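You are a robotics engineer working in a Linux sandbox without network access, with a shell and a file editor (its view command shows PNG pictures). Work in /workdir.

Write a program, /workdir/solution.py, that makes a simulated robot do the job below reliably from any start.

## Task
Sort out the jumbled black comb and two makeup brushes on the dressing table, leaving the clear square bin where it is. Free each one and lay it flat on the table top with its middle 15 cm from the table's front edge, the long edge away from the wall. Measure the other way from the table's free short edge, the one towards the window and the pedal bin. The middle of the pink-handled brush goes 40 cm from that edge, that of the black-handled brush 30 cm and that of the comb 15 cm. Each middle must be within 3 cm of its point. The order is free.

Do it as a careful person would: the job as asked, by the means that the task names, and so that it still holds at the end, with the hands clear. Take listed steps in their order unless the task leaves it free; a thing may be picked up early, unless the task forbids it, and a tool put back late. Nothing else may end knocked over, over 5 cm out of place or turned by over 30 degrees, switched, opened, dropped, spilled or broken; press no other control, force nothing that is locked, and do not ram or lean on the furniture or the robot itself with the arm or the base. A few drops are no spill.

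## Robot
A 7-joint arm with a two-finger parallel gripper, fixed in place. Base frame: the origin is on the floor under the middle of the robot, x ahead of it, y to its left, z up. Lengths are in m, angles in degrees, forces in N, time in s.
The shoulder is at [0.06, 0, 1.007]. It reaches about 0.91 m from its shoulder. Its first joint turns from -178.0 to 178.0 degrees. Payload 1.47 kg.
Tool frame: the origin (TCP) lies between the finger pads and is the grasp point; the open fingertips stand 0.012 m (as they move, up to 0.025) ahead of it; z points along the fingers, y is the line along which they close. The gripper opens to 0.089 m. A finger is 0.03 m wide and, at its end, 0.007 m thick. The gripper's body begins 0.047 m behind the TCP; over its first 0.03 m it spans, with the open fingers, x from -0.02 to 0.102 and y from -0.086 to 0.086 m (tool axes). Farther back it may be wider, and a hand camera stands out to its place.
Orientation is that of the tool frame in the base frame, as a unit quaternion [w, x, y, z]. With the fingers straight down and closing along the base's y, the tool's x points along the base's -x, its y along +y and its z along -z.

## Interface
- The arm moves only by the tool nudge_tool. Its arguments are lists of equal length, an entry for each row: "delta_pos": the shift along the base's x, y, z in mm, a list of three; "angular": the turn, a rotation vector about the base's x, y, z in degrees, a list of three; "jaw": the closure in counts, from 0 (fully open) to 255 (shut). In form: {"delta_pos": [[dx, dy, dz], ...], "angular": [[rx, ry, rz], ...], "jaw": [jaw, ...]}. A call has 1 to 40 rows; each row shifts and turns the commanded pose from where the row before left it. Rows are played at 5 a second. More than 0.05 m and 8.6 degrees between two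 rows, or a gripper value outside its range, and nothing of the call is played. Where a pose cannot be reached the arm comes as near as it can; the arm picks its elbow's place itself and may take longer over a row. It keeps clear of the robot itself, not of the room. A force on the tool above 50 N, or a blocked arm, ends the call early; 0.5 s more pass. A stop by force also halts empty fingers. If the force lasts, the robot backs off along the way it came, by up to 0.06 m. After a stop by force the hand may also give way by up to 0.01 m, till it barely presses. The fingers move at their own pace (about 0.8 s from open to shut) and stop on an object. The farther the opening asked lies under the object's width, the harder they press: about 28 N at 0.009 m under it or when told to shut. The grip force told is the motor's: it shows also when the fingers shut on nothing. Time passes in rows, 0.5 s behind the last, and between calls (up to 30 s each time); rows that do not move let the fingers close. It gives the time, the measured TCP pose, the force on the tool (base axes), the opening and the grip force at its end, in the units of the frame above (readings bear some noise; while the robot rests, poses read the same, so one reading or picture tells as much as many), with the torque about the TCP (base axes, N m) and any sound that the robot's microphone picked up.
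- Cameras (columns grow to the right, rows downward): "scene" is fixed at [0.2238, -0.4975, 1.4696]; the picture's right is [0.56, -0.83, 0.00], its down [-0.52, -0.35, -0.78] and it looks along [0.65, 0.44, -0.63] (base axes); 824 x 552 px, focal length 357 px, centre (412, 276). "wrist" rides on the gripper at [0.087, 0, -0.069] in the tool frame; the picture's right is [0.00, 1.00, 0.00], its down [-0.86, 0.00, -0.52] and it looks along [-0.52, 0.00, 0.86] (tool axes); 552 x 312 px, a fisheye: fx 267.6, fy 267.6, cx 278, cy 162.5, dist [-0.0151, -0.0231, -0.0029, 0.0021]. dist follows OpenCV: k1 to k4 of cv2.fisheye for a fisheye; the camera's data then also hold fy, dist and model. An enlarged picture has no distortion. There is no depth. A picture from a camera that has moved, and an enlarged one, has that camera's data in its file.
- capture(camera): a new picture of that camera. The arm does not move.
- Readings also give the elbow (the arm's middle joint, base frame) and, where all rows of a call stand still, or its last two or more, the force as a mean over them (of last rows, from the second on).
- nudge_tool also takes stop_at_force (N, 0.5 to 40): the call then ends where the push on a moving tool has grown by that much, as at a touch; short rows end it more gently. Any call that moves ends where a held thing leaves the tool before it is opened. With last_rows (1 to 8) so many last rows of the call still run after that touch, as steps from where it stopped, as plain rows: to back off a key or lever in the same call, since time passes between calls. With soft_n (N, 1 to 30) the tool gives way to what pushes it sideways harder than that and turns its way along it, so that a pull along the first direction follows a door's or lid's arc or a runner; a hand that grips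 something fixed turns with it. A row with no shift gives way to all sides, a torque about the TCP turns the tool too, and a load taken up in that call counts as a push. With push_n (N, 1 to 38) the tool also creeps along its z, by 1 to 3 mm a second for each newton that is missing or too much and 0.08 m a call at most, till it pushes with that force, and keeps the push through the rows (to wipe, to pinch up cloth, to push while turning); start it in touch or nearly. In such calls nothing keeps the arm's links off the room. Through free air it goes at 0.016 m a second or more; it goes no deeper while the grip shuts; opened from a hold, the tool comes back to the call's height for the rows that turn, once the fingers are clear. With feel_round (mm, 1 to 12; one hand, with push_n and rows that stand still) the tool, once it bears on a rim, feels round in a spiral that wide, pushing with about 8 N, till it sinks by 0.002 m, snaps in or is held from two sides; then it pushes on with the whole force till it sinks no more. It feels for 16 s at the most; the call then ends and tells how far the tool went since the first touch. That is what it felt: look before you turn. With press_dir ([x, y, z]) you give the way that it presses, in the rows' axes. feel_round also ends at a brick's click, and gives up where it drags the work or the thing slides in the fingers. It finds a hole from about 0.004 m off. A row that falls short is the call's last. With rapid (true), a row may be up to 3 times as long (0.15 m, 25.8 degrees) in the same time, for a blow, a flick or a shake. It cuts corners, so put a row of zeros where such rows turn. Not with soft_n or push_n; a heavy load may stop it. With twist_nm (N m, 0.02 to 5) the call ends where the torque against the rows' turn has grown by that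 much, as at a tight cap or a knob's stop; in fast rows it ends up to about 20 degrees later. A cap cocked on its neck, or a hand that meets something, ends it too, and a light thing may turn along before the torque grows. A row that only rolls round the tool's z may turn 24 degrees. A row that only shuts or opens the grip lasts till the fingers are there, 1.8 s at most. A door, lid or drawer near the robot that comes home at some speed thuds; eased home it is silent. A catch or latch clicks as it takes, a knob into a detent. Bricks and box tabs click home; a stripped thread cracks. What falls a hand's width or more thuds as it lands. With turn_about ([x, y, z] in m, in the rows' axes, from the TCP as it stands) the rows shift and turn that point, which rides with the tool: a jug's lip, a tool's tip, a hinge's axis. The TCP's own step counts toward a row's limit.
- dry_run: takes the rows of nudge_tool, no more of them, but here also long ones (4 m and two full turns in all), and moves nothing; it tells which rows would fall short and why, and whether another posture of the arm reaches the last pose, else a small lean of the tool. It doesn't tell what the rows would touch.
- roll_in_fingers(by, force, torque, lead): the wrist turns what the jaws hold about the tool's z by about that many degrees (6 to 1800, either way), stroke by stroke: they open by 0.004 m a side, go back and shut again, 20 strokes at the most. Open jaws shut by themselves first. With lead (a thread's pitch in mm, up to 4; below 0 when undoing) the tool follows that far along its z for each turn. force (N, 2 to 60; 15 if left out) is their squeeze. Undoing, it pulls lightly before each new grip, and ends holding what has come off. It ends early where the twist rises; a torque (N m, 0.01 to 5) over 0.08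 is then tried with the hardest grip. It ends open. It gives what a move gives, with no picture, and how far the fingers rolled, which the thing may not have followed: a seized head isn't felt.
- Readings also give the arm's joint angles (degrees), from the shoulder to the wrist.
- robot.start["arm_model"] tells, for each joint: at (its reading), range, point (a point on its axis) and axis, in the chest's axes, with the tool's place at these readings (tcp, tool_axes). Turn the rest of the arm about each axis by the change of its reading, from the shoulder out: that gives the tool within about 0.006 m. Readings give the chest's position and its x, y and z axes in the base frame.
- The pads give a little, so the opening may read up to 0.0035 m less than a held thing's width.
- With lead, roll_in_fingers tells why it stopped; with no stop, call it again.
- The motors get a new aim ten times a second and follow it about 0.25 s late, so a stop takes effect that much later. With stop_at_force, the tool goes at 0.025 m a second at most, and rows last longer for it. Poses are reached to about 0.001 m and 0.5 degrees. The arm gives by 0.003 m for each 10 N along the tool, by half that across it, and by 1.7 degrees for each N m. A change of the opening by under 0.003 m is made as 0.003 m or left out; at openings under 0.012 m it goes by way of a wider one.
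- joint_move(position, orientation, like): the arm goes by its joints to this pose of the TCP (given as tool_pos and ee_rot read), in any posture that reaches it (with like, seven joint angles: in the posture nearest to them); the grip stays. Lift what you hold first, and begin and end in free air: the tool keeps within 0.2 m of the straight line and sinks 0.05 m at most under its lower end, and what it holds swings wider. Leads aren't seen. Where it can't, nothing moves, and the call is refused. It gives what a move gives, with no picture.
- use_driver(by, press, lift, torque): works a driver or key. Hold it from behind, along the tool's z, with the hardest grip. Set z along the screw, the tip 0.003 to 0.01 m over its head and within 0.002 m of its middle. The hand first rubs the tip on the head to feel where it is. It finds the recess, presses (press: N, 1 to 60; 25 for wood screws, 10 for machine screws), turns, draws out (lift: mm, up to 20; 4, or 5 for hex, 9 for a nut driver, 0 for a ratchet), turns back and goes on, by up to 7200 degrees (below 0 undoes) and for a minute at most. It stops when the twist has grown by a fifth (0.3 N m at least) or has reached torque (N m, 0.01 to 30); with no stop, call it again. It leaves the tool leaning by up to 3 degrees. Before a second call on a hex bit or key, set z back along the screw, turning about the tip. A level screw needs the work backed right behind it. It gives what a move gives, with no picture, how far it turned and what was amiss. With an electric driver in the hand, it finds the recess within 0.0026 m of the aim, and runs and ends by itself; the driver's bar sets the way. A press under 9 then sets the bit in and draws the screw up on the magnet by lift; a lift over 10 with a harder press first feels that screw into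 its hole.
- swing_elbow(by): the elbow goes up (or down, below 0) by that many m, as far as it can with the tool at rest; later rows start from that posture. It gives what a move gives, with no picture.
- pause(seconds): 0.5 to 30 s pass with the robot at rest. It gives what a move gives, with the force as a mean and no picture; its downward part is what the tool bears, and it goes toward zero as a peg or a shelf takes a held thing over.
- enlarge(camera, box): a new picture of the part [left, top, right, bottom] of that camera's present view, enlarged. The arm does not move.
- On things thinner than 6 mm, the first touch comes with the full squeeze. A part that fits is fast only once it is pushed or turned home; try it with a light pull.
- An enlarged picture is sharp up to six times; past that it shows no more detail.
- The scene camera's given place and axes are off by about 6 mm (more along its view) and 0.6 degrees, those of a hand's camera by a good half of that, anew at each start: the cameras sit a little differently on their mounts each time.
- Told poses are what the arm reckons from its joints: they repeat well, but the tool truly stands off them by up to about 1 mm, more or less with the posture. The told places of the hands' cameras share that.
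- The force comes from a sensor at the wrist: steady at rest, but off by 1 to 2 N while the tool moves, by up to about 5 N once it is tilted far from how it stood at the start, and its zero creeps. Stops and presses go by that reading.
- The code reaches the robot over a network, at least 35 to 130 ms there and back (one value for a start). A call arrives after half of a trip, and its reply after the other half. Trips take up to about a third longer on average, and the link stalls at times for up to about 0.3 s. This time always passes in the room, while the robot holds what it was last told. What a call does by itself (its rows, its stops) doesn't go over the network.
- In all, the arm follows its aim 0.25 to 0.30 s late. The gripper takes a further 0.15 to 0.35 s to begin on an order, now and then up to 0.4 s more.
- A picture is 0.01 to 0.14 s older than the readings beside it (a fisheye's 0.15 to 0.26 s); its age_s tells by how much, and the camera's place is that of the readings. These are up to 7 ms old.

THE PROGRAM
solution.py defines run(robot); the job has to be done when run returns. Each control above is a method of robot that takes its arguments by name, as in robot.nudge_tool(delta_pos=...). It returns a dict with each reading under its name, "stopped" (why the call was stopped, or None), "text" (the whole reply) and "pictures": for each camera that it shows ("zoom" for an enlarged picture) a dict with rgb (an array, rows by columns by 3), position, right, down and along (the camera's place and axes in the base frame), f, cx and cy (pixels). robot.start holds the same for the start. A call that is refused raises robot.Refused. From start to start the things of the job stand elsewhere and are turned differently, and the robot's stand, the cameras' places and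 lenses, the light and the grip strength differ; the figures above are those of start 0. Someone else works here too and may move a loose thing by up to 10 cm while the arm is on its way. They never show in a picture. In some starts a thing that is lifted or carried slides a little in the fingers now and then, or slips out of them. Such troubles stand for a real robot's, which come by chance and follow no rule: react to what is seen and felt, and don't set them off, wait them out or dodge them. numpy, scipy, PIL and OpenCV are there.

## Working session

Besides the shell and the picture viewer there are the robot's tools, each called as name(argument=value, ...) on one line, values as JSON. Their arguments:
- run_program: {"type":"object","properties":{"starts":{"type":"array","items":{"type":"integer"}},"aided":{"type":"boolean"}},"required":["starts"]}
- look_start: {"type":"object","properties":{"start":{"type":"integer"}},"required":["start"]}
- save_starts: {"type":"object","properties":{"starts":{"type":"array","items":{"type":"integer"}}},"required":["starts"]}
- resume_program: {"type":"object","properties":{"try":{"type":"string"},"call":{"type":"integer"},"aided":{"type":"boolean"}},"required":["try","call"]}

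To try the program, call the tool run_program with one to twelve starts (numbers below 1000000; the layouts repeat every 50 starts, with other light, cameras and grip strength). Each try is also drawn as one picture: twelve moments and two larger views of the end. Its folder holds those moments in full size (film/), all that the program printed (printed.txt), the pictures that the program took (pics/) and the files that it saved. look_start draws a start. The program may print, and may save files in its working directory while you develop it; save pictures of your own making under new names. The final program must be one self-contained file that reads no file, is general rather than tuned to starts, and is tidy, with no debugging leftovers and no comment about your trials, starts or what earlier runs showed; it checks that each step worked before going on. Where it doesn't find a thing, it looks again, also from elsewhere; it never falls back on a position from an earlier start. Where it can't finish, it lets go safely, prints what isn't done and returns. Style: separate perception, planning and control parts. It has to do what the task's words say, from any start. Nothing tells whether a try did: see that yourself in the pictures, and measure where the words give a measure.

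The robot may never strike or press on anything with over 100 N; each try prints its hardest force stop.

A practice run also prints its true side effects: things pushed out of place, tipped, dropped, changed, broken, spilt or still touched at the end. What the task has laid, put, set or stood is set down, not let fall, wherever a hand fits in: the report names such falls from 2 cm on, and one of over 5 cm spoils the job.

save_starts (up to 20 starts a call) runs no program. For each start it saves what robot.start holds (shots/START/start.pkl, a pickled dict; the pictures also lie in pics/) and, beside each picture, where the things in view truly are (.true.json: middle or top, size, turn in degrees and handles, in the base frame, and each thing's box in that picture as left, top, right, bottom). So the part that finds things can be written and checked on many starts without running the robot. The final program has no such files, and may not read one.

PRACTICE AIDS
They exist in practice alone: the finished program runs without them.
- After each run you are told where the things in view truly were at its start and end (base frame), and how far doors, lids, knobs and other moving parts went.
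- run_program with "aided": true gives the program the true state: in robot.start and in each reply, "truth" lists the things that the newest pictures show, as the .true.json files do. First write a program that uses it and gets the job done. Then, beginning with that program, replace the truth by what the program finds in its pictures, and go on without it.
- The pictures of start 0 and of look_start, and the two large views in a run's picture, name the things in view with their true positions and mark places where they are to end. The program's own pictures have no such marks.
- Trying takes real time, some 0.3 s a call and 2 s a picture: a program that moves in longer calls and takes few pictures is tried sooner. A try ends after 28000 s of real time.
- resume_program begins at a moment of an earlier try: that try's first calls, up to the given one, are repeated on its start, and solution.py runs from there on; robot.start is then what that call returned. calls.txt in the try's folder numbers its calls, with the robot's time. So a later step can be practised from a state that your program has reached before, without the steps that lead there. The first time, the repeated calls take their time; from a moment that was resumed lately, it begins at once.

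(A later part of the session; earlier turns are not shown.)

View /workdir/dev/ends.png

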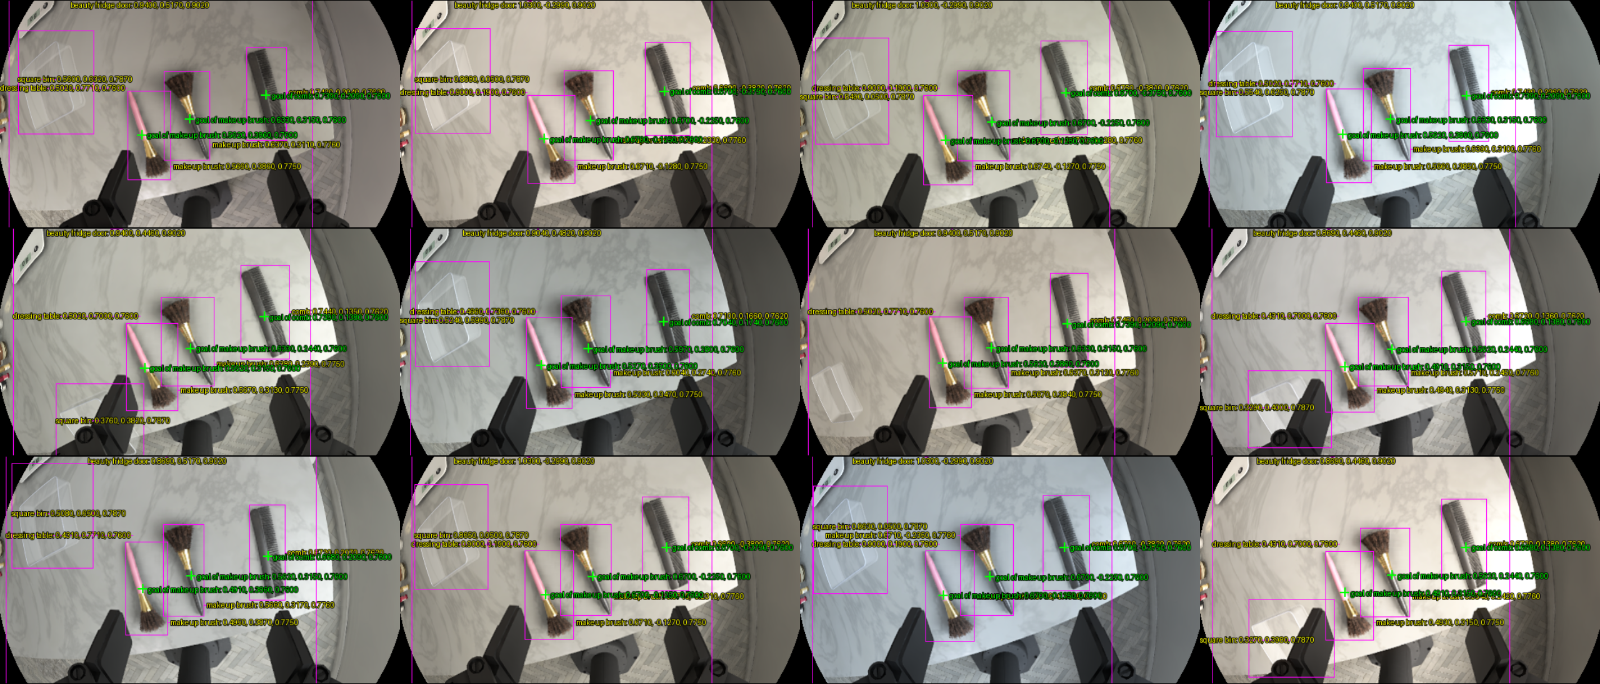

